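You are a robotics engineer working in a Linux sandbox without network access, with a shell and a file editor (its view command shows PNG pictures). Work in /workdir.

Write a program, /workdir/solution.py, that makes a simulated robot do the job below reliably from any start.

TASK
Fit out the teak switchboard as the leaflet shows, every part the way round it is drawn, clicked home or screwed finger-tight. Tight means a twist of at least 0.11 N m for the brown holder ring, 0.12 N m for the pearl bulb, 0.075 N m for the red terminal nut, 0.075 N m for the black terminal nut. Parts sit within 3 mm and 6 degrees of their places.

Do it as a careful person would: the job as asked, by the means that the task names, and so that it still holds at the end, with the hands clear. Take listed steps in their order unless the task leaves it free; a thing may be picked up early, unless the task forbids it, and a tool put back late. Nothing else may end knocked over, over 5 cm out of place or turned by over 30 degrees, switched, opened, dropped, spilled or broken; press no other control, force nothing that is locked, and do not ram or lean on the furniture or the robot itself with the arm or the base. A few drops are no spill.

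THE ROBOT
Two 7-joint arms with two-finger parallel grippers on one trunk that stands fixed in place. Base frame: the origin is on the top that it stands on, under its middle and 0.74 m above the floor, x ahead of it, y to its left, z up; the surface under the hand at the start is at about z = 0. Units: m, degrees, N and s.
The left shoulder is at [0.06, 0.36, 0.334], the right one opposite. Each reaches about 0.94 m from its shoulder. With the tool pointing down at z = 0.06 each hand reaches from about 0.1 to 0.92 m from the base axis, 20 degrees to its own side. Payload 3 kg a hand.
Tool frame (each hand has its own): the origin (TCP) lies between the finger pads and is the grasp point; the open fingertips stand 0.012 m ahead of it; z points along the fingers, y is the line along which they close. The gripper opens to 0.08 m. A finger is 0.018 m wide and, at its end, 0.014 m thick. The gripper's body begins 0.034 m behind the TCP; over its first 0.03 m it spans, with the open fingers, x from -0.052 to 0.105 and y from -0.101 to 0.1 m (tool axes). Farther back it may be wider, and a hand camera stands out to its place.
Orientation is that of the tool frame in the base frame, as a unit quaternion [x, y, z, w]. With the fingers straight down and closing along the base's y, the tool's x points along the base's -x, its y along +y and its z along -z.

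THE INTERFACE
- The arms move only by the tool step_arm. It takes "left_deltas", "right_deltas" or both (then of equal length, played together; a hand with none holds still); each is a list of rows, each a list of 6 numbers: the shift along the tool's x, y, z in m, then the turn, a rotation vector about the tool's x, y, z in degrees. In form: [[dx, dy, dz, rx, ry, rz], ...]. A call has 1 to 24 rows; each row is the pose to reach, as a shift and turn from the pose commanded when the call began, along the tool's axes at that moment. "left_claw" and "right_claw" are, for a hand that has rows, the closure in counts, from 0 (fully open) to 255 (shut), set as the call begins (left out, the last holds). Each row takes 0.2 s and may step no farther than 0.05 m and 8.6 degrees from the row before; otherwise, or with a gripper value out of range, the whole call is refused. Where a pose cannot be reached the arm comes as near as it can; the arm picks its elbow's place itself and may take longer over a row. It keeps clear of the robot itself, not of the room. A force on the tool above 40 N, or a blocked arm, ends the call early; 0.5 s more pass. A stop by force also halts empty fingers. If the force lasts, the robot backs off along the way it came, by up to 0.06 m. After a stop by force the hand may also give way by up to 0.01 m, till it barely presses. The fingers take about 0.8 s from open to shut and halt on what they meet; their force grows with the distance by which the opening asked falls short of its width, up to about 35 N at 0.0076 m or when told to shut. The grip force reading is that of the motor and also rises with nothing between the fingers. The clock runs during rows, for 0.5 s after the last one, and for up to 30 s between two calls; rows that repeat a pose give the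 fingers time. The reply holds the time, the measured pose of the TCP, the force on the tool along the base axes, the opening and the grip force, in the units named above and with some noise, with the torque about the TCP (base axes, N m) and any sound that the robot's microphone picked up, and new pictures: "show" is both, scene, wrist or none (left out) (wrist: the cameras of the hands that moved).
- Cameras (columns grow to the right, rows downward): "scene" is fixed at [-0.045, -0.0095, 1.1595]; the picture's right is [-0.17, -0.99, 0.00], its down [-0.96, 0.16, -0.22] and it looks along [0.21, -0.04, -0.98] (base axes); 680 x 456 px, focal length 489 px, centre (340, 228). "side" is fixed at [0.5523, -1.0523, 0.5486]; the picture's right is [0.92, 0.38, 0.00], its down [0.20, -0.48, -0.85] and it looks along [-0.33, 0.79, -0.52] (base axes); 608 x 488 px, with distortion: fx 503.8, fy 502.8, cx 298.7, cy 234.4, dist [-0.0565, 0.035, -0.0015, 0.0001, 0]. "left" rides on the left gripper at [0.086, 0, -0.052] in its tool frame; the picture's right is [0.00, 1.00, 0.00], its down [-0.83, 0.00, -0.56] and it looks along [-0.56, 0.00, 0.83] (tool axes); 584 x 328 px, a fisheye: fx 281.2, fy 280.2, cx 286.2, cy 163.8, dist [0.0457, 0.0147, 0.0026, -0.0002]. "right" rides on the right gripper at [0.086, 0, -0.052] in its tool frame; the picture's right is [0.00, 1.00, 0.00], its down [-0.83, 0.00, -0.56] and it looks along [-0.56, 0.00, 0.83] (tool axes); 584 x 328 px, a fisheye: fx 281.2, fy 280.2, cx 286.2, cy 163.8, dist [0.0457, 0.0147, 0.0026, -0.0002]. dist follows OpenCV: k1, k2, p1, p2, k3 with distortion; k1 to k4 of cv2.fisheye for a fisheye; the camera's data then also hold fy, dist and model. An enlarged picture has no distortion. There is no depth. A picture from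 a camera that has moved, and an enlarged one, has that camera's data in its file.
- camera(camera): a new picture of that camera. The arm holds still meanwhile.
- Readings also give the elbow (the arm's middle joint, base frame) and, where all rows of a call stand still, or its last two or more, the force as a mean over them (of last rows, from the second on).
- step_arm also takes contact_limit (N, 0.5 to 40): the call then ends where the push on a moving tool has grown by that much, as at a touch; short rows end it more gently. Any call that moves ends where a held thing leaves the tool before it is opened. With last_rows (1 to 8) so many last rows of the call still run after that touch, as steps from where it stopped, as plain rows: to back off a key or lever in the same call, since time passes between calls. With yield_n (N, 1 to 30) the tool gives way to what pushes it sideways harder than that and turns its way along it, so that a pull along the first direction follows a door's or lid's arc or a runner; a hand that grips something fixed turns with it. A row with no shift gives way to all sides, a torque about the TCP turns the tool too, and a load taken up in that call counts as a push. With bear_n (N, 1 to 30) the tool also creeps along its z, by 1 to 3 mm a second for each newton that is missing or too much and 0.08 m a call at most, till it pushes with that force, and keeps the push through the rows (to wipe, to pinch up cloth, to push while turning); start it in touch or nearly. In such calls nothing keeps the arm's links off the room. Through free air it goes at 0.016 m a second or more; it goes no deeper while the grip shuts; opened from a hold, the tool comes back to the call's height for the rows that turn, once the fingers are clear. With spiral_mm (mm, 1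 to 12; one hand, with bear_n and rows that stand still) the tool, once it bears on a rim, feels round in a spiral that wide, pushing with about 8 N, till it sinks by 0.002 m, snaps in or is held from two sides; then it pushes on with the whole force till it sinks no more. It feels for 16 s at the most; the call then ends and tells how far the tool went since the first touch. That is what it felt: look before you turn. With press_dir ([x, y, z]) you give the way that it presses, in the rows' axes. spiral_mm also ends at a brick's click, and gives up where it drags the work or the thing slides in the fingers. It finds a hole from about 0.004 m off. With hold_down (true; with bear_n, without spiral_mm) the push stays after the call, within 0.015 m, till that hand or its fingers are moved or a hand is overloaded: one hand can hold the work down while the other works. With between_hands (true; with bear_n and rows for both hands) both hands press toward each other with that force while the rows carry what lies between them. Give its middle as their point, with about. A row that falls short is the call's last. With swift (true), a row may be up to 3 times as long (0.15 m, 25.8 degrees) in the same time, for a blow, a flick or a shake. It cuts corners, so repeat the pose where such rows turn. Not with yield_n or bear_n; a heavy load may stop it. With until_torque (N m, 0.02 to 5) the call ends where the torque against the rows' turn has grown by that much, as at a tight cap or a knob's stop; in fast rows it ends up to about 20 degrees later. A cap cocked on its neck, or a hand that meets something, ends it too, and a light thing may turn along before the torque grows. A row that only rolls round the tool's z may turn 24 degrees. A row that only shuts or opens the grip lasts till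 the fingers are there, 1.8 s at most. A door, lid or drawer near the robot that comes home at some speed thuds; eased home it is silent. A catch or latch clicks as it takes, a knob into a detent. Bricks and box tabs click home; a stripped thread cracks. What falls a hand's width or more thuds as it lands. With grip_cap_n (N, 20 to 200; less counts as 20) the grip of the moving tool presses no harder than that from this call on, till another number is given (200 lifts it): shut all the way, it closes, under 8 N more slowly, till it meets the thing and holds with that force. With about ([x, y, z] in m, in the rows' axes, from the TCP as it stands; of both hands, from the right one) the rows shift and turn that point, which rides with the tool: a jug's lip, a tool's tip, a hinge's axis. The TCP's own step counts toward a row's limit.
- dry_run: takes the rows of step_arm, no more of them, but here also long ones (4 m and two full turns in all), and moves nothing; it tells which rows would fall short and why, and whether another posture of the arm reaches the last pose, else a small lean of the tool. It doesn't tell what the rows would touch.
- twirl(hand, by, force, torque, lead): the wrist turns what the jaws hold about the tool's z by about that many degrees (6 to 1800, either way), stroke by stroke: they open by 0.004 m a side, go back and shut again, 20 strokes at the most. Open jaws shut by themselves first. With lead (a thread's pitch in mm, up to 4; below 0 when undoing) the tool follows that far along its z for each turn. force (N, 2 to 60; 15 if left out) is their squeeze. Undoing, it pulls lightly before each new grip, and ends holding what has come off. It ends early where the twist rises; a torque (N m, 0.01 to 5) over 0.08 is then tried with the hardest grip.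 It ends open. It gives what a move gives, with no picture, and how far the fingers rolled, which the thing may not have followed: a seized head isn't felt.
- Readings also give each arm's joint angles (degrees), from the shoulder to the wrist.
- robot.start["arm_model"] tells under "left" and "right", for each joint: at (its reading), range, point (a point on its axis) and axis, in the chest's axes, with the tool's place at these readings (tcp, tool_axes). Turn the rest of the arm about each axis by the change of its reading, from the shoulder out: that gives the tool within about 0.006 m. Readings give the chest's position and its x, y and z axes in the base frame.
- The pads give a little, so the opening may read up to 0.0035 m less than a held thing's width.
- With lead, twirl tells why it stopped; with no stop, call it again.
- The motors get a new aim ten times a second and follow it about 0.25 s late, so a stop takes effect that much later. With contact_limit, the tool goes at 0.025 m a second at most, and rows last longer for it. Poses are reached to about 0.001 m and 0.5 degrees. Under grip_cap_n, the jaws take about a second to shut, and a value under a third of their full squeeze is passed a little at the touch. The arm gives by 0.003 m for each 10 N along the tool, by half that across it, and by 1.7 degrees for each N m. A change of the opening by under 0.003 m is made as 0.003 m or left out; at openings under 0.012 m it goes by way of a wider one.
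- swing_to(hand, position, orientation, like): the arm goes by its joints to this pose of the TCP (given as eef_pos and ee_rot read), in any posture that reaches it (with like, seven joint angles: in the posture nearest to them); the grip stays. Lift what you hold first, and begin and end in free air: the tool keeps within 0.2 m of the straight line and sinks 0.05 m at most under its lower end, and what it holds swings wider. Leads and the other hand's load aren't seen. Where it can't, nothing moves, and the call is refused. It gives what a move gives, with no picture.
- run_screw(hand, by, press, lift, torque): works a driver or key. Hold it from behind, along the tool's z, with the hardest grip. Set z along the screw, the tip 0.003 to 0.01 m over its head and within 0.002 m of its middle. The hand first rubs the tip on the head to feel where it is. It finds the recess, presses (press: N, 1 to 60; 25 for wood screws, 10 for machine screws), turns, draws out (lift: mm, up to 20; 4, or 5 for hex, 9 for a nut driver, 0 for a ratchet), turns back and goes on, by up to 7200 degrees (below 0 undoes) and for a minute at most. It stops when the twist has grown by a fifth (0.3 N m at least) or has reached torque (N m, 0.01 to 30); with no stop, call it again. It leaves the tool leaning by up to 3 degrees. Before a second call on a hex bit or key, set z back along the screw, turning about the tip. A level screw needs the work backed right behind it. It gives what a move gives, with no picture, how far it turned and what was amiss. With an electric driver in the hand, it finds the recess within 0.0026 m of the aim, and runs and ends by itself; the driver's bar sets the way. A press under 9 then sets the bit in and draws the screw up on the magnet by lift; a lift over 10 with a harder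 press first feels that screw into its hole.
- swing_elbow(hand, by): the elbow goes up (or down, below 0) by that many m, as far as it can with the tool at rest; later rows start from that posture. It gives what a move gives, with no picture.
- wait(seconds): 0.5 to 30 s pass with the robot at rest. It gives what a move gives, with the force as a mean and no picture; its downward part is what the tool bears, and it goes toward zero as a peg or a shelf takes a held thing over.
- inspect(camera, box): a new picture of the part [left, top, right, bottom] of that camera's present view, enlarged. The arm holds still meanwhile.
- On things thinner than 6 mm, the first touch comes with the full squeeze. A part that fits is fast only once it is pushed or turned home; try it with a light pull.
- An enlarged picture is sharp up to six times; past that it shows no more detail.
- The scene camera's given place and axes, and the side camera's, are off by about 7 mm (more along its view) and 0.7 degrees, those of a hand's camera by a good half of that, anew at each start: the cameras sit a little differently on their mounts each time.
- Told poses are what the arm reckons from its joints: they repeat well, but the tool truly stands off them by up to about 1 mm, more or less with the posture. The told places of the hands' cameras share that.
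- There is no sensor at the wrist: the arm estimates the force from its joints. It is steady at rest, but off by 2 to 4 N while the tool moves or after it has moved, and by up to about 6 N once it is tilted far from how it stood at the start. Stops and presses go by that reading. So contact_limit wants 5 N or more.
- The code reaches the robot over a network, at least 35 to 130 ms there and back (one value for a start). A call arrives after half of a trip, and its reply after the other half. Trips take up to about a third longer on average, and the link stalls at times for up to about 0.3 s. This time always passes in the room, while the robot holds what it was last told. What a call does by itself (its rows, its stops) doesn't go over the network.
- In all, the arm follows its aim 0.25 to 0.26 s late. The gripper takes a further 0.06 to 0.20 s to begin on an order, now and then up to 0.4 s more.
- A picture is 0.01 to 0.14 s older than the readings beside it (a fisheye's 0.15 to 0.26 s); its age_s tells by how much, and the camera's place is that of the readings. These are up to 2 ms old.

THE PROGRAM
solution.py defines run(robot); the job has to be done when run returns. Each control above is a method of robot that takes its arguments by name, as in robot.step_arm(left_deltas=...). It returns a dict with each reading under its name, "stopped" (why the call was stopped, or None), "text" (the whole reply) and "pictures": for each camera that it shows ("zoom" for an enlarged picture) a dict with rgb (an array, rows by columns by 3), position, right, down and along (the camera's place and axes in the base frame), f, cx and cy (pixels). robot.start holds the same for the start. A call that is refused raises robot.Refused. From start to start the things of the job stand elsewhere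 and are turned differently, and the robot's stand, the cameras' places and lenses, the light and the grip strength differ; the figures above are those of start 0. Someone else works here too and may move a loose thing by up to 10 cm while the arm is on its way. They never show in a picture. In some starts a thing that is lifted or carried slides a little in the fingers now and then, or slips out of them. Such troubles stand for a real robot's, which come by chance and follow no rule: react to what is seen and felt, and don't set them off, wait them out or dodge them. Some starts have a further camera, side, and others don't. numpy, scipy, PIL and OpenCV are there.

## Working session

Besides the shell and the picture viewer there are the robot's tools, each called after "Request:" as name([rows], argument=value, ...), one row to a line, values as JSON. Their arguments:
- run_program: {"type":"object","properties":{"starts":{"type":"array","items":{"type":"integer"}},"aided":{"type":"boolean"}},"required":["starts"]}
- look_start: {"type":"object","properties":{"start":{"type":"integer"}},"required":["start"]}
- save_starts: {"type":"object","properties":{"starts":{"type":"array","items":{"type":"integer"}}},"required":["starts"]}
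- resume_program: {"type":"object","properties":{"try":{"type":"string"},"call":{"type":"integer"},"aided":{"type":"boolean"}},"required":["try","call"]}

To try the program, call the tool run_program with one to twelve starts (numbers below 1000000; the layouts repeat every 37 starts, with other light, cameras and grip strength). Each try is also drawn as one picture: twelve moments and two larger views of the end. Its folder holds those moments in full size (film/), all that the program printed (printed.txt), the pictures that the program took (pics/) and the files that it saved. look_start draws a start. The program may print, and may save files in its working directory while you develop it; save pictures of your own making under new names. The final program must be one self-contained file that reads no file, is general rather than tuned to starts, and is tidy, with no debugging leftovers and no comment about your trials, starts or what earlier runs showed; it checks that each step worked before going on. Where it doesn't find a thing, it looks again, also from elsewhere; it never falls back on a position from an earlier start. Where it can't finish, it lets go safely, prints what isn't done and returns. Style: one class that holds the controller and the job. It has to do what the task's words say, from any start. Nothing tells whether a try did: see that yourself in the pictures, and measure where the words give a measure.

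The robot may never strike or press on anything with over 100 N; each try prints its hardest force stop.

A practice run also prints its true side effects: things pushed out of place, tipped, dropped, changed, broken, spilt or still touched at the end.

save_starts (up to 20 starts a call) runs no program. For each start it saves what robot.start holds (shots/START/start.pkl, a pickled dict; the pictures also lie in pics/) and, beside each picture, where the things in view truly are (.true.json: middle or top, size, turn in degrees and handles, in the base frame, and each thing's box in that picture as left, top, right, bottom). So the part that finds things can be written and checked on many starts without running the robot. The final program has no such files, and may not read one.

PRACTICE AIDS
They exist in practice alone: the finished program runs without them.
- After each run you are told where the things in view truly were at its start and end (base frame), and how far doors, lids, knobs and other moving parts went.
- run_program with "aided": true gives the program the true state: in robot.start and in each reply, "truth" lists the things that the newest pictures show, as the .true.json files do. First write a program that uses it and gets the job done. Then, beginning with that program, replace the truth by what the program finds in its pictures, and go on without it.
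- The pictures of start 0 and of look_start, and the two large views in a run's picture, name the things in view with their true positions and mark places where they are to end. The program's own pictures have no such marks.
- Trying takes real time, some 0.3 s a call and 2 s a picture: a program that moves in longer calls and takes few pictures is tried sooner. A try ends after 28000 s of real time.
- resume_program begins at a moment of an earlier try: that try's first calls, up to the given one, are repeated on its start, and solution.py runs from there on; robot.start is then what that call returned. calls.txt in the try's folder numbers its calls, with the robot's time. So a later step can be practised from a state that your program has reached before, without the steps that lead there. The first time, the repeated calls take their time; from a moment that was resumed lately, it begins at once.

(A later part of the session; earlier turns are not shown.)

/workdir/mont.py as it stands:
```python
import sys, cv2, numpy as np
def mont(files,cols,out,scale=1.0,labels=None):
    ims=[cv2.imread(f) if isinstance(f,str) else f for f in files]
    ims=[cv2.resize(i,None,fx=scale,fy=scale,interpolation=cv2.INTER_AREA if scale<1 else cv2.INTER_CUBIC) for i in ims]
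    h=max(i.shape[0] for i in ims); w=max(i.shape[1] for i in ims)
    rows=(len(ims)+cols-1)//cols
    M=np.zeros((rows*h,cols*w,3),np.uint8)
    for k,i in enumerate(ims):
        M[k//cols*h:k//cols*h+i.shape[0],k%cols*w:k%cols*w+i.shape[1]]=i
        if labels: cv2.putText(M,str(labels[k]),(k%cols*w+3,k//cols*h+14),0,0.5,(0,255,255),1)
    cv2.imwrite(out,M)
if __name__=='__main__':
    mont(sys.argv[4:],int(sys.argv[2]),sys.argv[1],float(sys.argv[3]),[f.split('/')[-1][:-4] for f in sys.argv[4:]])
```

View /workdir/v/m1.png

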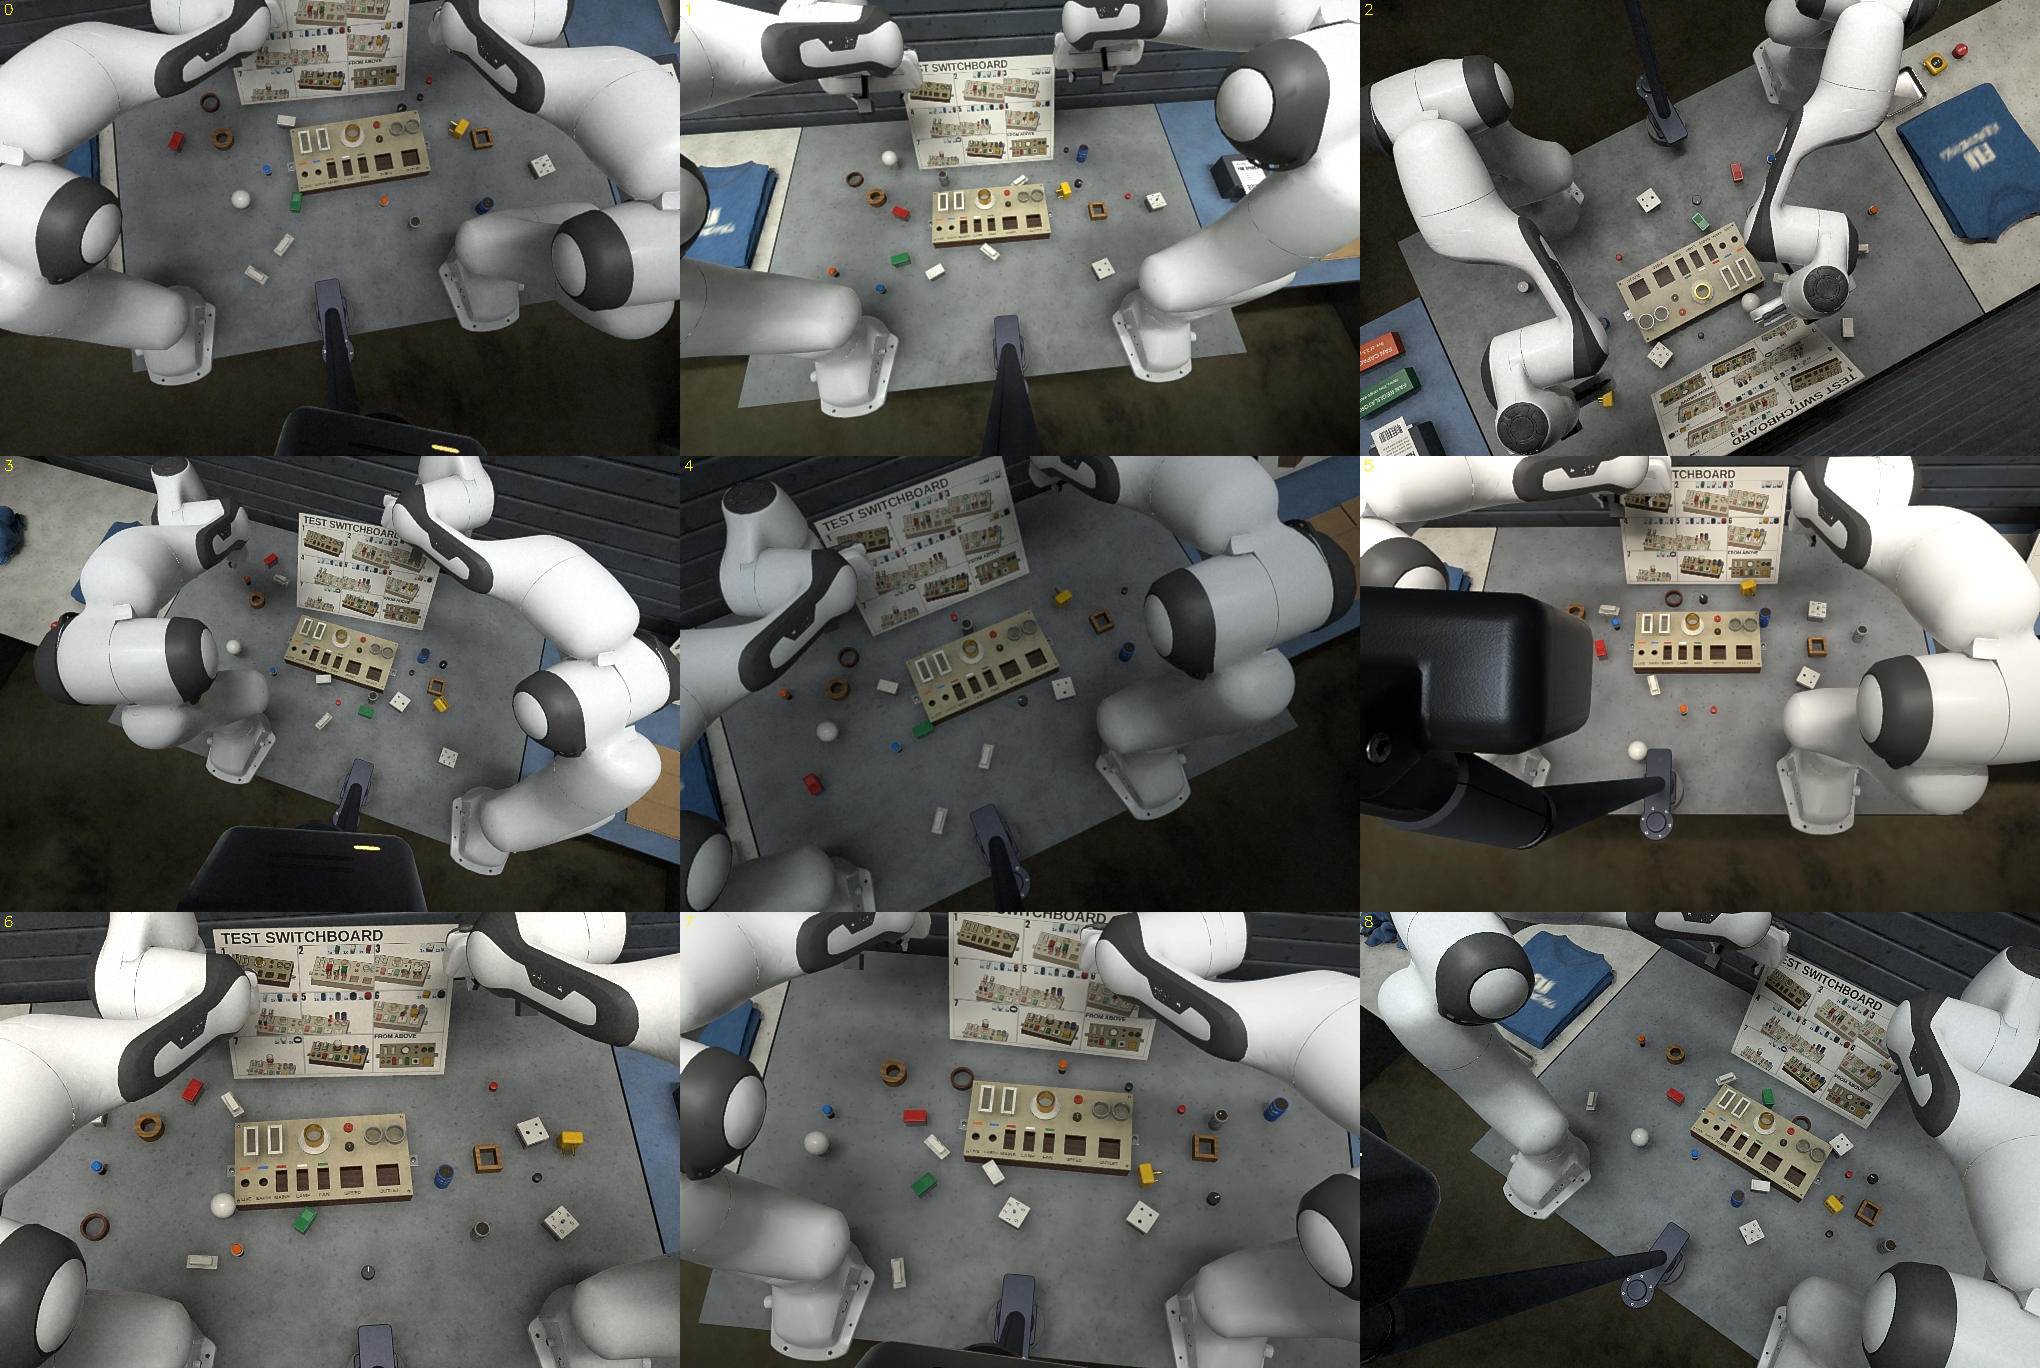

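```bash
cd /workdir; python3 - <<'E'
import json,glob,collections
import numpy as np
D=collections.defaultdict(list)
for i in range(40):
    seen={}
    for f in glob.glob(f'/workdir/shots/{i}/pics/*.true.json'):
        t=json.load(open(f))
        for x in t['things']:
            seen[(x['name'],tuple(x['centre']))]=x
    for x in seen.values(): D[x['name']].append((i,x))
for n,l in D.items():
    c=np.array([x['centre'] for i,x in l])
    print(n,len(l),c.min(0),c.max(0),set(tuple(x['size']) for i,x in l),collections.Counter(x['tilt'] for i,x in l), set(k for i,x in l for k in x))
import pickle
for i in range(40):
    s=pickle.load(open(f'shots/{i}/start.pkl','rb'))
    print(i,s['left_eef_pos'],s['left_ee_rot'],s['right_eef_pos'],s['right_ee_rot'],s['chest position'],list(s['pictures']),s['pictures']['scene']['position'],s['pictures']['scene']['f'],s['pictures']['left']['f'],s['pictures']['left']['rgb'].shape,s['arm_model']['left']['point'][0])
E
cat > solution.py <<'E'
import numpy as np, cv2
def run(robot):
    k=0
    def z(cam,box):
        r=robot.inspect(camera=cam,box=box)
        p=r['pictures']['zoom']
        print({a:(b.shape if a=='rgb' else b) for a,b in p.items()})
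        return r
    r=z('scene',[205,5,465,175])
    print(r['text'])
    for y in (25,70,115):
        for x in (215,290,365):
            z('scene',[x,y,x+95,y+62])
    z('scene',[220,190,430,310])
E
```

```text
red switch module 40 [ 0.066 -0.135  0.018] [0.632 0.512 0.018] {(0.025, 0.045, 0.035)} Counter({0: 40}) {'yaw', 'tilt', 'name', 'size', 'centre', 'foot_top_z', 'box'}
white switch module 40 [ 0.024 -0.091  0.018] [0.653 0.557 0.018] {(0.025, 0.045, 0.035)} Counter({0: 40}) {'yaw', 'tilt', 'name', 'size', 'centre', 'foot_top_z', 'box'}
green switch module 40 [ 0.086 -0.224  0.018] [0.682 0.46  0.018] {(0.025, 0.045, 0.035)} Counter({0: 40}) {'yaw', 'tilt', 'name', 'size', 'centre', 'foot_top_z', 'box'}
speed regulator 40 [ 0.108 -0.565  0.022] [0.559 0.137 0.022] {(0.045, 0.045, 0.043)} Counter({0: 40}) {'yaw', 'tilt', 'name', 'size', 'centre', 'foot_top_z', 'box'}
black regulator knob 40 [ 0.132 -0.493  0.008] [0.528 0.07  0.008] {(0.024, 0.024, 0.016)} Counter({0: 40}) {'yaw', 'tilt', 'name', 'size', 'centre', 'foot_top_z', 'box'}
three-pin outlet module 40 [ 0.072 -0.608  0.017] [0.538 0.164 0.017] {(0.045, 0.045, 0.033)} Counter({0: 40}) {'yaw', 'tilt', 'name', 'size', 'centre', 'foot_top_z', 'box'}
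yellow plug-in tester 40 [ 0.081 -0.602  0.019] [0.541 0.067 0.022] {(0.04, 0.04, 0.044)} Counter({90: 38, 44: 1, 13: 1}) {'yaw', 'tilt', 'name', 'size', 'centre', 'foot_top_z', 'box'}
orange pilot light 40 [ 0.118 -0.167  0.019] [0.548 0.557 0.019] {(0.021, 0.021, 0.038)} Counter({0: 40}) {'yaw', 'tilt', 'name', 'size', 'centre', 'foot_top_z', 'box'}
blue pilot light 40 [ 0.088 -0.099  0.019] [0.584 0.527 0.019] {(0.021, 0.021, 0.038)} Counter({0: 40}) {'yaw', 'tilt', 'name', 'size', 'centre', 'foot_top_z', 'box'}
porcelain fuse carrier 80 [ 0.07  -0.14   0.018] [0.573 0.541 0.018] {(0.023, 0.054, 0.036)} Counter({0: 80}) {'yaw', 'tilt', 'name', 'size', 'centre', 'foot_top_z', 'box'}
brown holder ring 40 [ 0.07  -0.094  0.008] [0.647 0.565 0.008] {(0.049, 0.049, 0.016)} Counter({0: 40}) {'yaw', 'tilt', 'name', 'size', 'centre', 'foot_top_z', 'box'}
pearl bulb 40 [ 0.084 -0.029  0.037] [0.639 0.636 0.037] {(0.045, 0.045, 0.073)} Counter({0: 38, 1: 2}) {'yaw', 'tilt', 'name', 'size', 'centre', 'foot_top_z', 'box'}
red terminal nut 40 [ 0.124 -0.544  0.008] [0.648 0.129 0.008] {(0.016, 0.016, 0.015)} Counter({0: 40}) {'yaw', 'tilt', 'name', 'size', 'centre', 'foot_top_z', 'box'}
black terminal nut 40 [ 0.153 -0.578  0.008] [0.604 0.061 0.008] {(0.016, 0.016, 0.015)} Counter({0: 40}) {'yaw', 'tilt', 'name', 'size', 'centre', 'foot_top_z', 'box'}
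grey test capacitor 40 [ 0.144 -0.5    0.025] [0.515 0.151 0.025] {(0.027, 0.027, 0.05)} Counter({0: 40}) {'yaw', 'tilt', 'name', 'size', 'centre', 'foot_top_z', 'box'}
0 [0.5517, 0.0991, 0.3045] [0.0, 1.0, 0.0, 0.0] [0.4487, -0.3573, 0.3285] [-0.001, 1.0, -0.001, 0.001] [-0.0, 0.0001, 0.3339] ['scene', 'right', 'left', 'side'] [-0.045  -0.0095  1.1595] 489.0 281.2 (328, 584, 3) [0.06, 0.36, 0.0]
1 [0.5267, 0.233, 0.3267] [0.001, 1.0, 0.0, 0.0] [0.5924, -0.2597, 0.3015] [0.0, 1.0, 0.0, 0.0] [-0.0001, 0.0, 0.3342] ['scene', 'right', 'left', 'side'] [-0.0932 -0.006   0.8861] 348.7 281.2 (328, 584, 3) [0.06, 0.36, 0.0]
2 [0.5239, 0.0317, 0.284] [0.0, 1.0, 0.0, 0.0] [0.4921, -0.4398, 0.3465] [0.0, 1.0, 0.0, 0.0] [0.0, 0.0001, 0.3341] ['scene', 'right', 'left', 'side'] [ 0.4876 -0.166   1.463 ] 591.8 281.2 (328, 584, 3) [0.06, 0.36, 0.0]
3 [0.4196, 0.5289, 0.289] [0.0, 1.0, 0.0, 0.0] [0.5648, 0.031, 0.3741] [0.0, 1.0, 0.0, 0.0] [-0.0001, -0.0, 0.334] ['scene', 'right', 'left', 'side'] [-0.07    0.0151  1.1231] 382.8 281.2 (328, 584, 3) [0.06, 0.36, 0.0]
4 [0.5096, 0.101, 0.3173] [0.0, 1.0, 0.0, 0.0] [0.5429, -0.4298, 0.336] [0.0, 1.0, 0.0, 0.0] [0.0, -0.0002, 0.3341] ['scene', 'right', 'left', 'side'] [-0.0605 -0.032   1.1576] 519.0 281.2 (328, 584, 3) [0.06, 0.36, 0.0]
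5 [0.5557, 0.0679, 0.3292] [0.0, 1.0, 0.0, 0.0] [0.4349, -0.3601, 0.3441] [0.0, 1.0, -0.001, 0.0] [0.0001, 0.0001, 0.334] ['scene', 'right', 'left', 'side'] [-0.1851 -0.0997  1.0783] 460.2 281.2 (328, 584, 3) [0.06, 0.36, 0.0]
6 [0.5135, 0.2426, 0.3075] [-0.001, 1.0, 0.0, 0.0] [0.5416, -0.2254, 0.3307] [0.0, 1.0, 0.0, 0.0] [-0.0001, 0.0001, 0.334] ['scene', 'right', 'left', 'side'] [-0.0343  0.0423  1.1211] 626.4 281.2 (328, 584, 3) [0.06, 0.36, 0.0]
7 [0.5706, 0.2935, 0.3118] [0.0, 1.0, 0.0, 0.0] [0.497, -0.1487, 0.3554] [0.0, 1.0, 0.0, 0.0] [-0.0001, 0.0, 0.334] ['scene', 'right', 'left', 'side'] [-0.0998 -0.0205  1.1613] 626.4 281.2 (328, 584, 3) [0.06, 0.36, 0.0]
8 [0.5674, 0.1938, 0.3462] [0.0, 1.0, 0.001, -0.001] [0.5066, -0.2466, 0.3606] [0.001, 1.0, 0.001, 0.002] [0.0, -0.0001, 0.3341] ['scene', 'right', 'left', 'side'] [-0.0793 -0.1346  1.0586] 440.2 281.2 (328, 584, 3) [0.06, 0.36, 0.0]
9 [0.4466, 0.3683, 0.3583] [0.0, 1.0, 0.0, 0.0] [0.6387, -0.0417, 0.3567] [-0.001, 1.0, 0.0, -0.001] [0.0001, 0.0, 0.3341] ['scene', 'right', 'left', 'side'] [ 0.148  -0.0116  1.1697] 570.7 281.2 (328, 584, 3) [0.06, 0.36, 0.0]
10 [0.6192, 0.12, 0.3122] [0.0, 1.0, 0.0, 0.001] [0.5003, -0.2488, 0.3004] [-0.001, 1.0, 0.0, 0.0] [-0.0001, -0.0002, 0.3341] ['scene', 'right', 'left', 'side'] [-0.1024  0.0155  1.0728] 565.0 281.2 (328, 584, 3) [0.06, 0.36, 0.0]
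11 [0.5581, 0.111, 0.2742] [0.0, 1.0, 0.0, 0.0] [0.5299, -0.3465, 0.329] [0.0, 1.0, 0.0, 0.0] [0.0, -0.0002, 0.3342] ['scene', 'right', 'left', 'side'] [ 0.031  -0.0383  1.1203] 626.4 281.2 (328, 584, 3) [0.06, 0.36, 0.0]
12 [0.5052, 0.2441, 0.308] [0.0, 1.0, 0.0, 0.0] [0.6292, -0.2442, 0.3269] [0.0, 1.0, 0.0, 0.0] [-0.0, 0.0001, 0.334] ['scene', 'right', 'left', 'side'] [-1.0000e-04 -1.7100e-02  1.0589e+00] 433.2 281.2 (328, 584, 3) [0.06, 0.36, 0.0]
13 [0.5588, -0.0498, 0.3281] [0.0, 1.0, 0.0, 0.0] [0.4085, -0.5332, 0.2713] [-0.001, 1.0, 0.0, 0.0] [-0.0001, 0.0001, 0.3339] ['scene', 'right', 'left', 'side'] [ 0.2712 -0.0326  1.1775] 503.2 281.2 (328, 584, 3) [0.06, 0.36, 0.0]
14 [0.5244, 0.3472, 0.376] [0.0, 1.0, 0.0, 0.0] [0.5203, -0.1013, 0.356] [0.0, 1.0, -0.001, 0.0] [-0.0002, -0.0001, 0.334] ['scene', 'right', 'left', 'side'] [-0.0523  0.0279  1.0633] 606.2 281.2 (328, 584, 3) [0.06, 0.36, 0.0]
15 [0.6539, 0.1544, 0.3117] [0.0, 1.0, 0.0, 0.0] [0.4534, -0.2946, 0.3134] [0.002, 1.0, 0.0, -0.001] [-0.0, 0.0001, 0.3341] ['scene', 'right', 'left', 'side'] [0.1319 0.0065 1.0684] 545.4 281.2 (328, 584, 3) [0.06, 0.36, 0.0]
16 [0.5389, 0.364, 0.2863] [0.0, 1.0, 0.0, 0.0] [0.6032, -0.1815, 0.2951] [0.0, 1.0, -0.001, 0.0] [-0.0, 0.0001, 0.3341] ['scene', 'right', 'left', 'side'] [ 0.0687 -0.0895  1.0882] 495.0 281.2 (328, 584, 3) [0.06, 0.36, 0.0]
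17 [0.6018, 0.0756, 0.3181] [0.001, 1.0, 0.0, 0.0] [0.5114, -0.3824, 0.315] [0.0, 1.0, 0.0, 0.0] [-0.0001, -0.0003, 0.334] ['scene', 'right', 'left', 'side'] [ 0.0862 -0.1485  1.124 ] 589.7 281.2 (328, 584, 3) [0.06, 0.36, 0.0]
18 [0.5188, -0.0114, 0.3591] [0.002, 1.0, 0.0, 0.001] [0.3884, -0.4643, 0.35] [0.0, 1.0, 0.0, 0.0] [0.0, -0.0001, 0.3338] ['scene', 'right', 'left', 'side'] [-0.0452 -0.0215  1.1302] 397.4 281.2 (328, 584, 3) [0.06, 0.36, 0.0]
19 [0.6397, 0.2814, 0.2898] [0.0, 1.0, 0.0, 0.0] [0.6284, -0.2229, 0.3551] [0.0, 1.0, 0.0, 0.0] [-0.0001, 0.0, 0.3341] ['scene', 'right', 'left', 'side'] [ 0.0375 -0.1545  1.0727] 495.1 281.2 (328, 584, 3) [0.06, 0.36, 0.0]
20 [0.5305, 0.1799, 0.273] [0.0, 1.0, 0.0, 0.0] [0.5018, -0.233, 0.3431] [0.001, 1.0, 0.0, 0.0] [0.0001, 0.0003, 0.334] ['scene', 'right', 'left', 'side'] [-0.023  -0.0152  1.0584] 626.4 281.2 (328, 584, 3) [0.06, 0.36, 0.0]
21 [0.4894, 0.3456, 0.3351] [0.0, 1.0, 0.0, 0.0] [0.5878, -0.0318, 0.3151] [0.0, 1.0, 0.0, 0.0] [0.0001, -0.0, 0.3339] ['scene', 'right', 'left', 'side'] [0.046  0.0183 1.1245] 626.4 281.2 (328, 584, 3) [0.06, 0.36, 0.0]
22 [0.4064, 0.4222, 0.378] [0.0, 1.0, 0.0, 0.0] [0.5135, 0.1038, 0.3641] [0.0, 1.0, 0.0, 0.0] [-0.0, -0.0, 0.334] ['scene', 'right', 'left', 'side'] [0.0313 0.0613 1.1053] 554.6 281.2 (328, 584, 3) [0.06, 0.36, 0.0]
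23 [0.5154, 0.0159, 0.3177] [0.0, 1.0, 0.0, 0.001] [0.3951, -0.472, 0.3051] [0.0, 1.0, 0.0, -0.001] [0.0001, 0.0, 0.3339] ['scene', 'right', 'left', 'side'] [-0.0113  0.1308  1.0873] 377.2 281.2 (328, 584, 3) [0.06, 0.36, 0.0]
24 [0.6303, 0.2048, 0.2763] [0.0, 1.0, 0.0, 0.0] [0.5303, -0.2389, 0.2998] [0.0, 1.0, 0.0, 0.0] [0.0001, 0.0, 0.3339] ['scene', 'right', 'left', 'side'] [ 0.0723 -0.1137  1.1586] 470.4 281.2 (328, 584, 3) [0.06, 0.36, 0.0]
25 [0.6029, 0.3111, 0.2891] [0.0, 1.0, 0.0, 0.0] [0.4768, -0.1955, 0.3465] [-0.002, 1.0, -0.001, 0.001] [0.0, 0.0002, 0.334] ['scene', 'right', 'left', 'side'] [0.0633 0.0181 1.0801] 614.8 281.2 (328, 584, 3) [0.06, 0.36, 0.0]
26 [0.5579, 0.0373, 0.3443] [0.0, 1.0, 0.0, 0.0] [0.4718, -0.3904, 0.2702] [0.0, 1.0, 0.0, 0.0] [0.0, -0.0, 0.3341] ['scene', 'right', 'left', 'side'] [-0.14    0.0558  1.4588] 626.4 281.2 (328, 584, 3) [0.06, 0.36, 0.0]
27 [0.5285, 0.2634, 0.3607] [0.0, 1.0, 0.0, 0.0] [0.5733, -0.1859, 0.3248] [-0.002, 1.0, 0.0, 0.001] [0.0, -0.0, 0.334] ['scene', 'right', 'left', 'side'] [-0.0025  0.0292  1.0948] 626.4 281.2 (328, 584, 3) [0.06, 0.36, 0.0]
28 [0.6053, 0.2993, 0.3688] [0.0, 1.0, 0.0, 0.001] [0.5417, -0.1809, 0.3297] [0.0, 1.0, 0.0, 0.0] [0.0001, 0.0001, 0.3341] ['scene', 'right', 'left', 'side'] [ 0.0026 -0.0917  1.0991] 392.8 281.2 (328, 584, 3) [0.06, 0.36, 0.0]
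29 [0.5341, 0.4081, 0.2916] [-0.003, 1.0, -0.003, -0.001] [0.5069, -0.1575, 0.3568] [0.0, 1.0, 0.0, 0.0] [0.0002, -0.0, 0.3339] ['scene', 'right', 'left', 'side'] [0.0806 0.0561 1.0901] 569.5 281.2 (328, 584, 3) [0.06, 0.36, 0.0]
30 [0.6132, 0.3073, 0.3044] [0.0, 1.0, 0.0, 0.0] [0.5337, -0.1522, 0.3409] [0.0, 1.0, 0.0, 0.0] [-0.0001, -0.0001, 0.3341] ['scene', 'right', 'left', 'side'] [0.174  0.0511 1.1259] 576.6 281.2 (328, 584, 3) [0.06, 0.36, 0.0]
31 [0.5902, 0.251, 0.3581] [0.0, 1.0, 0.0, 0.0] [0.4745, -0.202, 0.294] [0.0, 1.0, 0.0, 0.0] [-0.0001, 0.0, 0.334] ['scene', 'right', 'left', 'side'] [ 0.0828 -0.1151  1.1364] 505.4 281.2 (328, 584, 3) [0.06, 0.36, 0.0]
32 [0.4824, 0.0489, 0.3686] [0.0, 1.0, 0.0, 0.0] [0.5452, -0.4321, 0.3568] [0.0, 1.0, 0.0, 0.0] [-0.0002, -0.0, 0.3341] ['scene', 'right', 'left', 'side'] [-0.1259  0.0105  1.1901] 472.9 281.2 (328, 584, 3) [0.06, 0.36, 0.0]
33 [0.6721, 0.1466, 0.2876] [0.0, 1.0, 0.0, 0.0] [0.4609, -0.3175, 0.2902] [0.0, 1.0, 0.0, 0.0] [0.0001, -0.0001, 0.3341] ['scene', 'right', 'left', 'side'] [-0.0067  0.0793  1.0935] 508.7 281.2 (328, 584, 3) [0.06, 0.36, 0.0]
34 [0.5218, 0.126, 0.3632] [0.0, 1.0, 0.0, -0.001] [0.4774, -0.2763, 0.3413] [0.002, 1.0, 0.001, -0.001] [-0.0, -0.0, 0.334] ['scene', 'right', 'left', 'side'] [ 0.0901 -0.0312  1.1034] 575.9 281.2 (328, 584, 3) [0.06, 0.36, 0.0]
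35 [0.6303, 0.2484, 0.2974] [0.0, 1.0, 0.0, 0.001] [0.5625, -0.1988, 0.2987] [0.0, 1.0, 0.0, 0.0] [-0.0001, 0.0001, 0.3341] ['scene', 'right', 'left', 'side'] [0.2485 0.1006 1.1723] 626.4 281.2 (328, 584, 3) [0.06, 0.36, 0.0]
36 [0.5421, 0.1119, 0.3606] [0.0, 1.0, 0.0, 0.0] [0.5663, -0.3108, 0.2942] [0.0, 1.0, 0.0, 0.0] [-0.0001, -0.0001, 0.3341] ['scene', 'right', 'left', 'side'] [-0.1288 -0.064   1.1686] 502.3 281.2 (328, 584, 3) [0.06, 0.36, 0.0]
37 [0.5536, 0.0465, 0.3141] [0.0, 1.0, 0.0, 0.0] [0.5614, -0.4139, 0.2735] [-0.001, 1.0, 0.0, 0.0] [0.0001, -0.0002, 0.3339] ['scene', 'right', 'left', 'side'] [-0.0137 -0.0384  1.1722] 515.2 281.2 (328, 584, 3) [0.06, 0.36, 0.0]
38 [0.5339, 0.2909, 0.3359] [0.0, 1.0, 0.0, 0.0] [0.523, -0.1957, 0.2806] [0.0, 1.0, 0.0, 0.0] [0.0001, -0.0001, 0.334] ['scene', 'right', 'left', 'side'] [ 0.521  -0.1305  1.1458] 558.2 281.2 (328, 584, 3) [0.06, 0.36, 0.0]
39 [0.5319, 0.0365, 0.2682] [0.0, 1.0, 0.0, 0.0] [0.4306, -0.5153, 0.3401] [-0.002, 1.0, -0.001, -0.002] [0.0002, 0.0001, 0.3338] ['scene', 'right', 'left', 'side'] [ 0.1048 -0.1587  1.0991] 598.7 281.2 (328, 584, 3) [0.06, 0.36, 0.0]
```

Request:
run_program(starts=[6], aided=true)

```text
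start 6: the program ran to its end; ended at 1 s after 11 calls; force stops 0; side effects: none; picture: runs/003_start6/film.png
truly, at the start (base frame, m): red switch module middle [0.541, 0.315, 0.018], turned 61.0 degrees; white switch module middle [0.506, 0.498, 0.018], turned 86.0 degrees; green switch module middle [0.269, 0.106, 0.018], turned 53.0 degrees; speed regulator middle [0.236, -0.349, 0.022], turned -56.0 degrees; black regulator knob middle [0.172, 0.0, 0.008], turned -99.0 degrees; three-pin outlet module middle [0.413, -0.329, 0.017], turned 17.0 degrees; yellow plug-in tester middle [0.384, -0.397, 0.02], turned 86.0 degrees; orange pilot light middle [0.223, 0.227, 0.019], turned -15.0 degrees; blue pilot light middle [0.393, 0.488, 0.019], turned 26.0 degrees; porcelain fuse carrier middle [0.51, 0.239, 0.018], turned 120.0 degrees; porcelain fuse carrier middle [0.206, 0.29, 0.018], turned -5.0 degrees; brown holder ring middle [0.284, 0.49, 0.008], turned 175.0 degrees; pearl bulb middle [0.298, 0.248, 0.037], turned 150.0 degrees; red terminal nut middle [0.522, -0.275, 0.008], turned -60.0 degrees; black terminal nut middle [0.328, -0.328, 0.008], turned 152.0 degrees; grey test capacitor middle [0.229, -0.203, 0.025], turned -49.0 degrees
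truly, at the end (base frame, m): red switch module middle [0.541, 0.315, 0.018], turned 61.0 degrees; white switch module middle [0.506, 0.498, 0.018], turned 86.0 degrees; green switch module middle [0.269, 0.106, 0.018], turned 53.0 degrees; speed regulator middle [0.236, -0.349, 0.022], turned -56.0 degrees; black regulator knob middle [0.172, 0.0, 0.008], turned -99.0 degrees; three-pin outlet module middle [0.413, -0.329, 0.017], turned 17.0 degrees; yellow plug-in tester middle [0.384, -0.397, 0.02], turned 86.0 degrees; orange pilot light middle [0.223, 0.227, 0.019], turned -15.0 degrees; blue pilot light middle [0.393, 0.488, 0.019], turned 26.0 degrees; porcelain fuse carrier middle [0.51, 0.239, 0.018], turned 120.0 degrees; porcelain fuse carrier middle [0.206, 0.29, 0.018], turned -5.0 degrees; brown holder ring middle [0.284, 0.49, 0.008], turned 175.0 degrees; pearl bulb middle [0.298, 0.248, 0.037], turned 150.0 degrees; red terminal nut middle [0.522, -0.275, 0.008], turned -60.0 degrees; black terminal nut middle [0.328, -0.328, 0.008], turned 152.0 degrees; grey test capacitor middle [0.229, -0.203, 0.025], turned -49.0 degrees
[-0.9268,  0.0648, -0.37  ]), 'along': array([ 0.3691, -0.0258, -0.929 ]), 'f': 4483.9, 'cx': 894.7, 'cy': 1459.2, 'age_s': 0.123, 'rgb': (456, 680, 3)}
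{'position': array([-0.0343,  0.0423,  1.1211]), 'right': array([-0.0698, -0.9976,  0.    ]), 'down': array([-0.9268,  0.0648, -0.37  ]), 'along': array([ 0.3691, -0.0258, -0.929 ]), 'f': 4483.9, 'cx': 357.9, 'cy': 1459.2, 'age_s': 0.133, 'rgb': (456, 680, 3)}
{'position': array([-0.0343,  0.0423,  1.1211]), 'right': array([-0.0698, -0.9976,  0.    ]), 'down': array([-0.9268,  0.0648, -0.37  ]), 'along': array([ 0.3691, -0.0258, -0.929 ]), 'f': 4483.9, 'cx': -178.9, 'cy': 1459.2, 'age_s': 0.12, 'rgb': (456, 680, 3)}
{'position': array([-0.0343,  0.0423,  1.1211]), 'right': array([-0.0698, -0.9976,  0.    ]), 'down': array([-0.9268,  0.0648, -0.37  ]), 'along': array([ 0.3691, -0.0258, -0.929 ]), 'f': 4483.9, 'cx': 894.7, 'cy': 1137.1, 'age_s': 0.106, 'rgb': (456, 680, 3)}
{'position': array([-0.0343,  0.0423,  1.1211]), 'right': array([-0.0698, -0.9976,  0.    ]), 'down': array([-0.9268,  0.0648, -0.37  ]), 'along': array([ 0.3691, -0.0258, -0.929 ]), 'f': 4483.9, 'cx': 357.9, 'cy': 1137.1, 'age_s': 0.136, 'rgb': (456, 680, 3)}
{'position': array([-0.0343,  0.0423,  1.1211]), 'right': array([-0.0698, -0.9976,  0.    ]), 'down': array([-0.9268,  0.0648, -0.37  ]), 'along': array([ 0.3691, -0.0258, -0.929 ]), 'f': 4483.9, 'cx': -178.9, 'cy': 1137.1, 'age_s': 0.133, 'rgb': (456, 680, 3)}
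{'position': array([-0.0343,  0.0423,  1.1211]), 'right': array([-0.0698, -0.9976,  0.    ]), 'down': array([-0.9268,  0.0648, -0.37  ]), 'along': array([ 0.3691, -0.0258, -0.929 ]), 'f': 4483.9, 'cx': 894.7, 'cy': 814.9, 'age_s': 0.109, 'rgb': (456, 680, 3)}
{'position': array([-0.0343,  0.0423,  1.1211]), 'right': array([-0.0698, -0.9976,  0.    ]), 'down': array([-0.9268,  0.0648, -0.37  ]), 'along': array([ 0.3691, -0.0258, -0.929 ]), 'f': 4483.9, 'cx': 357.9, 'cy': 814.9, 'age_s': 0.106, 'rgb': (456, 680, 3)}
{'position': array([-0.0343,  0.0423,  1.1211]), 'right': array([-0.0698, -0.9976,  0.    ]), 'down': array([-0.9268,  0.0648, -0.37  ]), 'along': array([ 0.3691, -0.0258, -0.929 ]), 'f': 4483.9, 'cx': -178.9, 'cy': 814.9, 'age_s': 0.136, 'rgb': (456, 680, 3)}
{'position': array([-0.0343,  0.0423,  1.1211]), 'right': array([-0.0698, -0.9976,  0.    ]), 'down': array([-0.9268,  0.0648, -0.37  ]), 'along': array([ 0.3691, -0.0258, -0.929 ]), 'f': 2028.4, 'cx': 388.6, 'cy': 156.8, 'age_s': 0.132, 'rgb': (456, 680, 3)}
```

```bash
cd /workdir; ls -R runs | head -60; head -30 runs/003_start6/printed.txt; cat runs/003_start6/calls.txt; python3 mont.py v/m1.png 3 1.0 $(ls runs/003_start6/pics/*zoom*.png | sed -n 2,10p)
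```

```text
runs:
003_start6

runs/003_start6:
calls.txt
film
film.png
pics
printed.txt
solution.py

runs/003_start6/film:
00_0s.png
01_0s.png
02_0s.png
03_0s.png
04_0s.png
05_0s.png
06_1s.png
07_1s.png
08_1s.png
09_1s.png
10_1s.png
11_1s.png

runs/003_start6/pics:
000_left.json
000_left.png
000_right.json
000_right.png
000_scene.json
000_scene.png
000_side.json
000_side.png
001_zoom.json
001_zoom.png
002_zoom.json
002_zoom.png
003_zoom.json
003_zoom.png
004_zoom.json
004_zoom.png
005_zoom.json
005_zoom.png
006_zoom.json
006_zoom.png
007_zoom.json
007_zoom.png
008_zoom.json
008_zoom.png
009_zoom.json
009_zoom.png
010_zoom.json
010_zoom.png
011_zoom.json
011_zoom.png
{'position': array([-0.0343,  0.0423,  1.1211]), 'right': array([-0.0698, -0.9976,  0.    ]), 'down': array([-0.9268,  0.0648, -0.37  ]), 'along': array([ 0.3691, -0.0258, -0.929 ]), 'f': 1638.3, 'cx': 353.1, 'cy': 588.9, 'age_s': 0.113, 'rgb': (456, 680, 3)}
2.62 times; it has an f, cx and cy of its own
{'position': array([-0.0343,  0.0423,  1.1211]), 'right': array([-0.0698, -0.9976,  0.    ]), 'down': array([-0.9268,  0.0648, -0.37  ]), 'along': array([ 0.3691, -0.0258, -0.929 ]), 'f': 4483.9, 'cx': 894.7, 'cy': 1459.2, 'age_s': 0.123, 'rgb': (456, 680, 3)}
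{'position': array([-0.0343,  0.0423,  1.1211]), 'right': array([-0.0698, -0.9976,  0.    ]), 'down': array([-0.9268,  0.0648, -0.37  ]), 'along': array([ 0.3691, -0.0258, -0.929 ]), 'f': 4483.9, 'cx': 357.9, 'cy': 1459.2, 'age_s': 0.133, 'rgb': (456, 680, 3)}
{'position': array([-0.0343,  0.0423,  1.1211]), 'right': array([-0.0698, -0.9976,  0.    ]), 'down': array([-0.9268,  0.0648, -0.37  ]), 'along': array([ 0.3691, -0.0258, -0.929 ]), 'f': 4483.9, 'cx': -178.9, 'cy': 1459.2, 'age_s': 0.12, 'rgb': (456, 680, 3)}
{'position': array([-0.0343,  0.0423,  1.1211]), 'right': array([-0.0698, -0.9976,  0.    ]), 'down': array([-0.9268,  0.0648, -0.37  ]), 'along': array([ 0.3691, -0.0258, -0.929 ]), 'f': 4483.9, 'cx': 894.7, 'cy': 1137.1, 'age_s': 0.106, 'rgb': (456, 680, 3)}
{'position': array([-0.0343,  0.0423,  1.1211]), 'right': array([-0.0698, -0.9976,  0.    ]), 'down': array([-0.9268,  0.0648, -0.37  ]), 'along': array([ 0.3691, -0.0258, -0.929 ]), 'f': 4483.9, 'cx': 357.9, 'cy': 1137.1, 'age_s': 0.136, 'rgb': (456, 680, 3)}
{'position': array([-0.0343,  0.0423,  1.1211]), 'right': array([-0.0698, -0.9976,  0.    ]), 'down': array([-0.9268,  0.0648, -0.37  ]), 'along': array([ 0.3691, -0.0258, -0.929 ]), 'f': 4483.9, 'cx': -178.9, 'cy': 1137.1, 'age_s': 0.133, 'rgb': (456, 680, 3)}
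{'position': array([-0.0343,  0.0423,  1.1211]), 'right': array([-0.0698, -0.9976,  0.    ]), 'down': array([-0.9268,  0.0648, -0.37  ]), 'along': array([ 0.3691, -0.0258, -0.929 ]), 'f': 4483.9, 'cx': 894.7, 'cy': 814.9, 'age_s': 0.109, 'rgb': (456, 680, 3)}
{'position': array([-0.0343,  0.0423,  1.1211]), 'right': array([-0.0698, -0.9976,  0.    ]), 'down': array([-0.9268,  0.0648, -0.37  ]), 'along': array([ 0.3691, -0.0258, -0.929 ]), 'f': 4483.9, 'cx': 357.9, 'cy': 814.9, 'age_s': 0.106, 'rgb': (456, 680, 3)}
{'position': array([-0.0343,  0.0423,  1.1211]), 'right': array([-0.0698, -0.9976,  0.    ]), 'down': array([-0.9268,  0.0648, -0.37  ]), 'along': array([ 0.3691, -0.0258, -0.929 ]), 'f': 4483.9, 'cx': -178.9, 'cy': 814.9, 'age_s': 0.136, 'rgb': (456, 680, 3)}
{'position': array([-0.0343,  0.0423,  1.1211]), 'right': array([-0.0698, -0.9976,  0.    ]), 'down': array([-0.9268,  0.0648, -0.37  ]), 'along': array([ 0.3691, -0.0258, -0.929 ]), 'f': 2028.4, 'cx': 388.6, 'cy': 156.8, 'age_s': 0.132, 'rgb': (456, 680, 3)}
1 0.1 s inspect
2 0.2 s inspect
3 0.3 s inspect
4 0.5 s inspect
5 0.6 s inspect
6 0.7 s inspect
7 0.8 s inspect
8 0.9 s inspect
9 1.1 s inspect
10 1.2 s inspect
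11 1.3 s inspect
```

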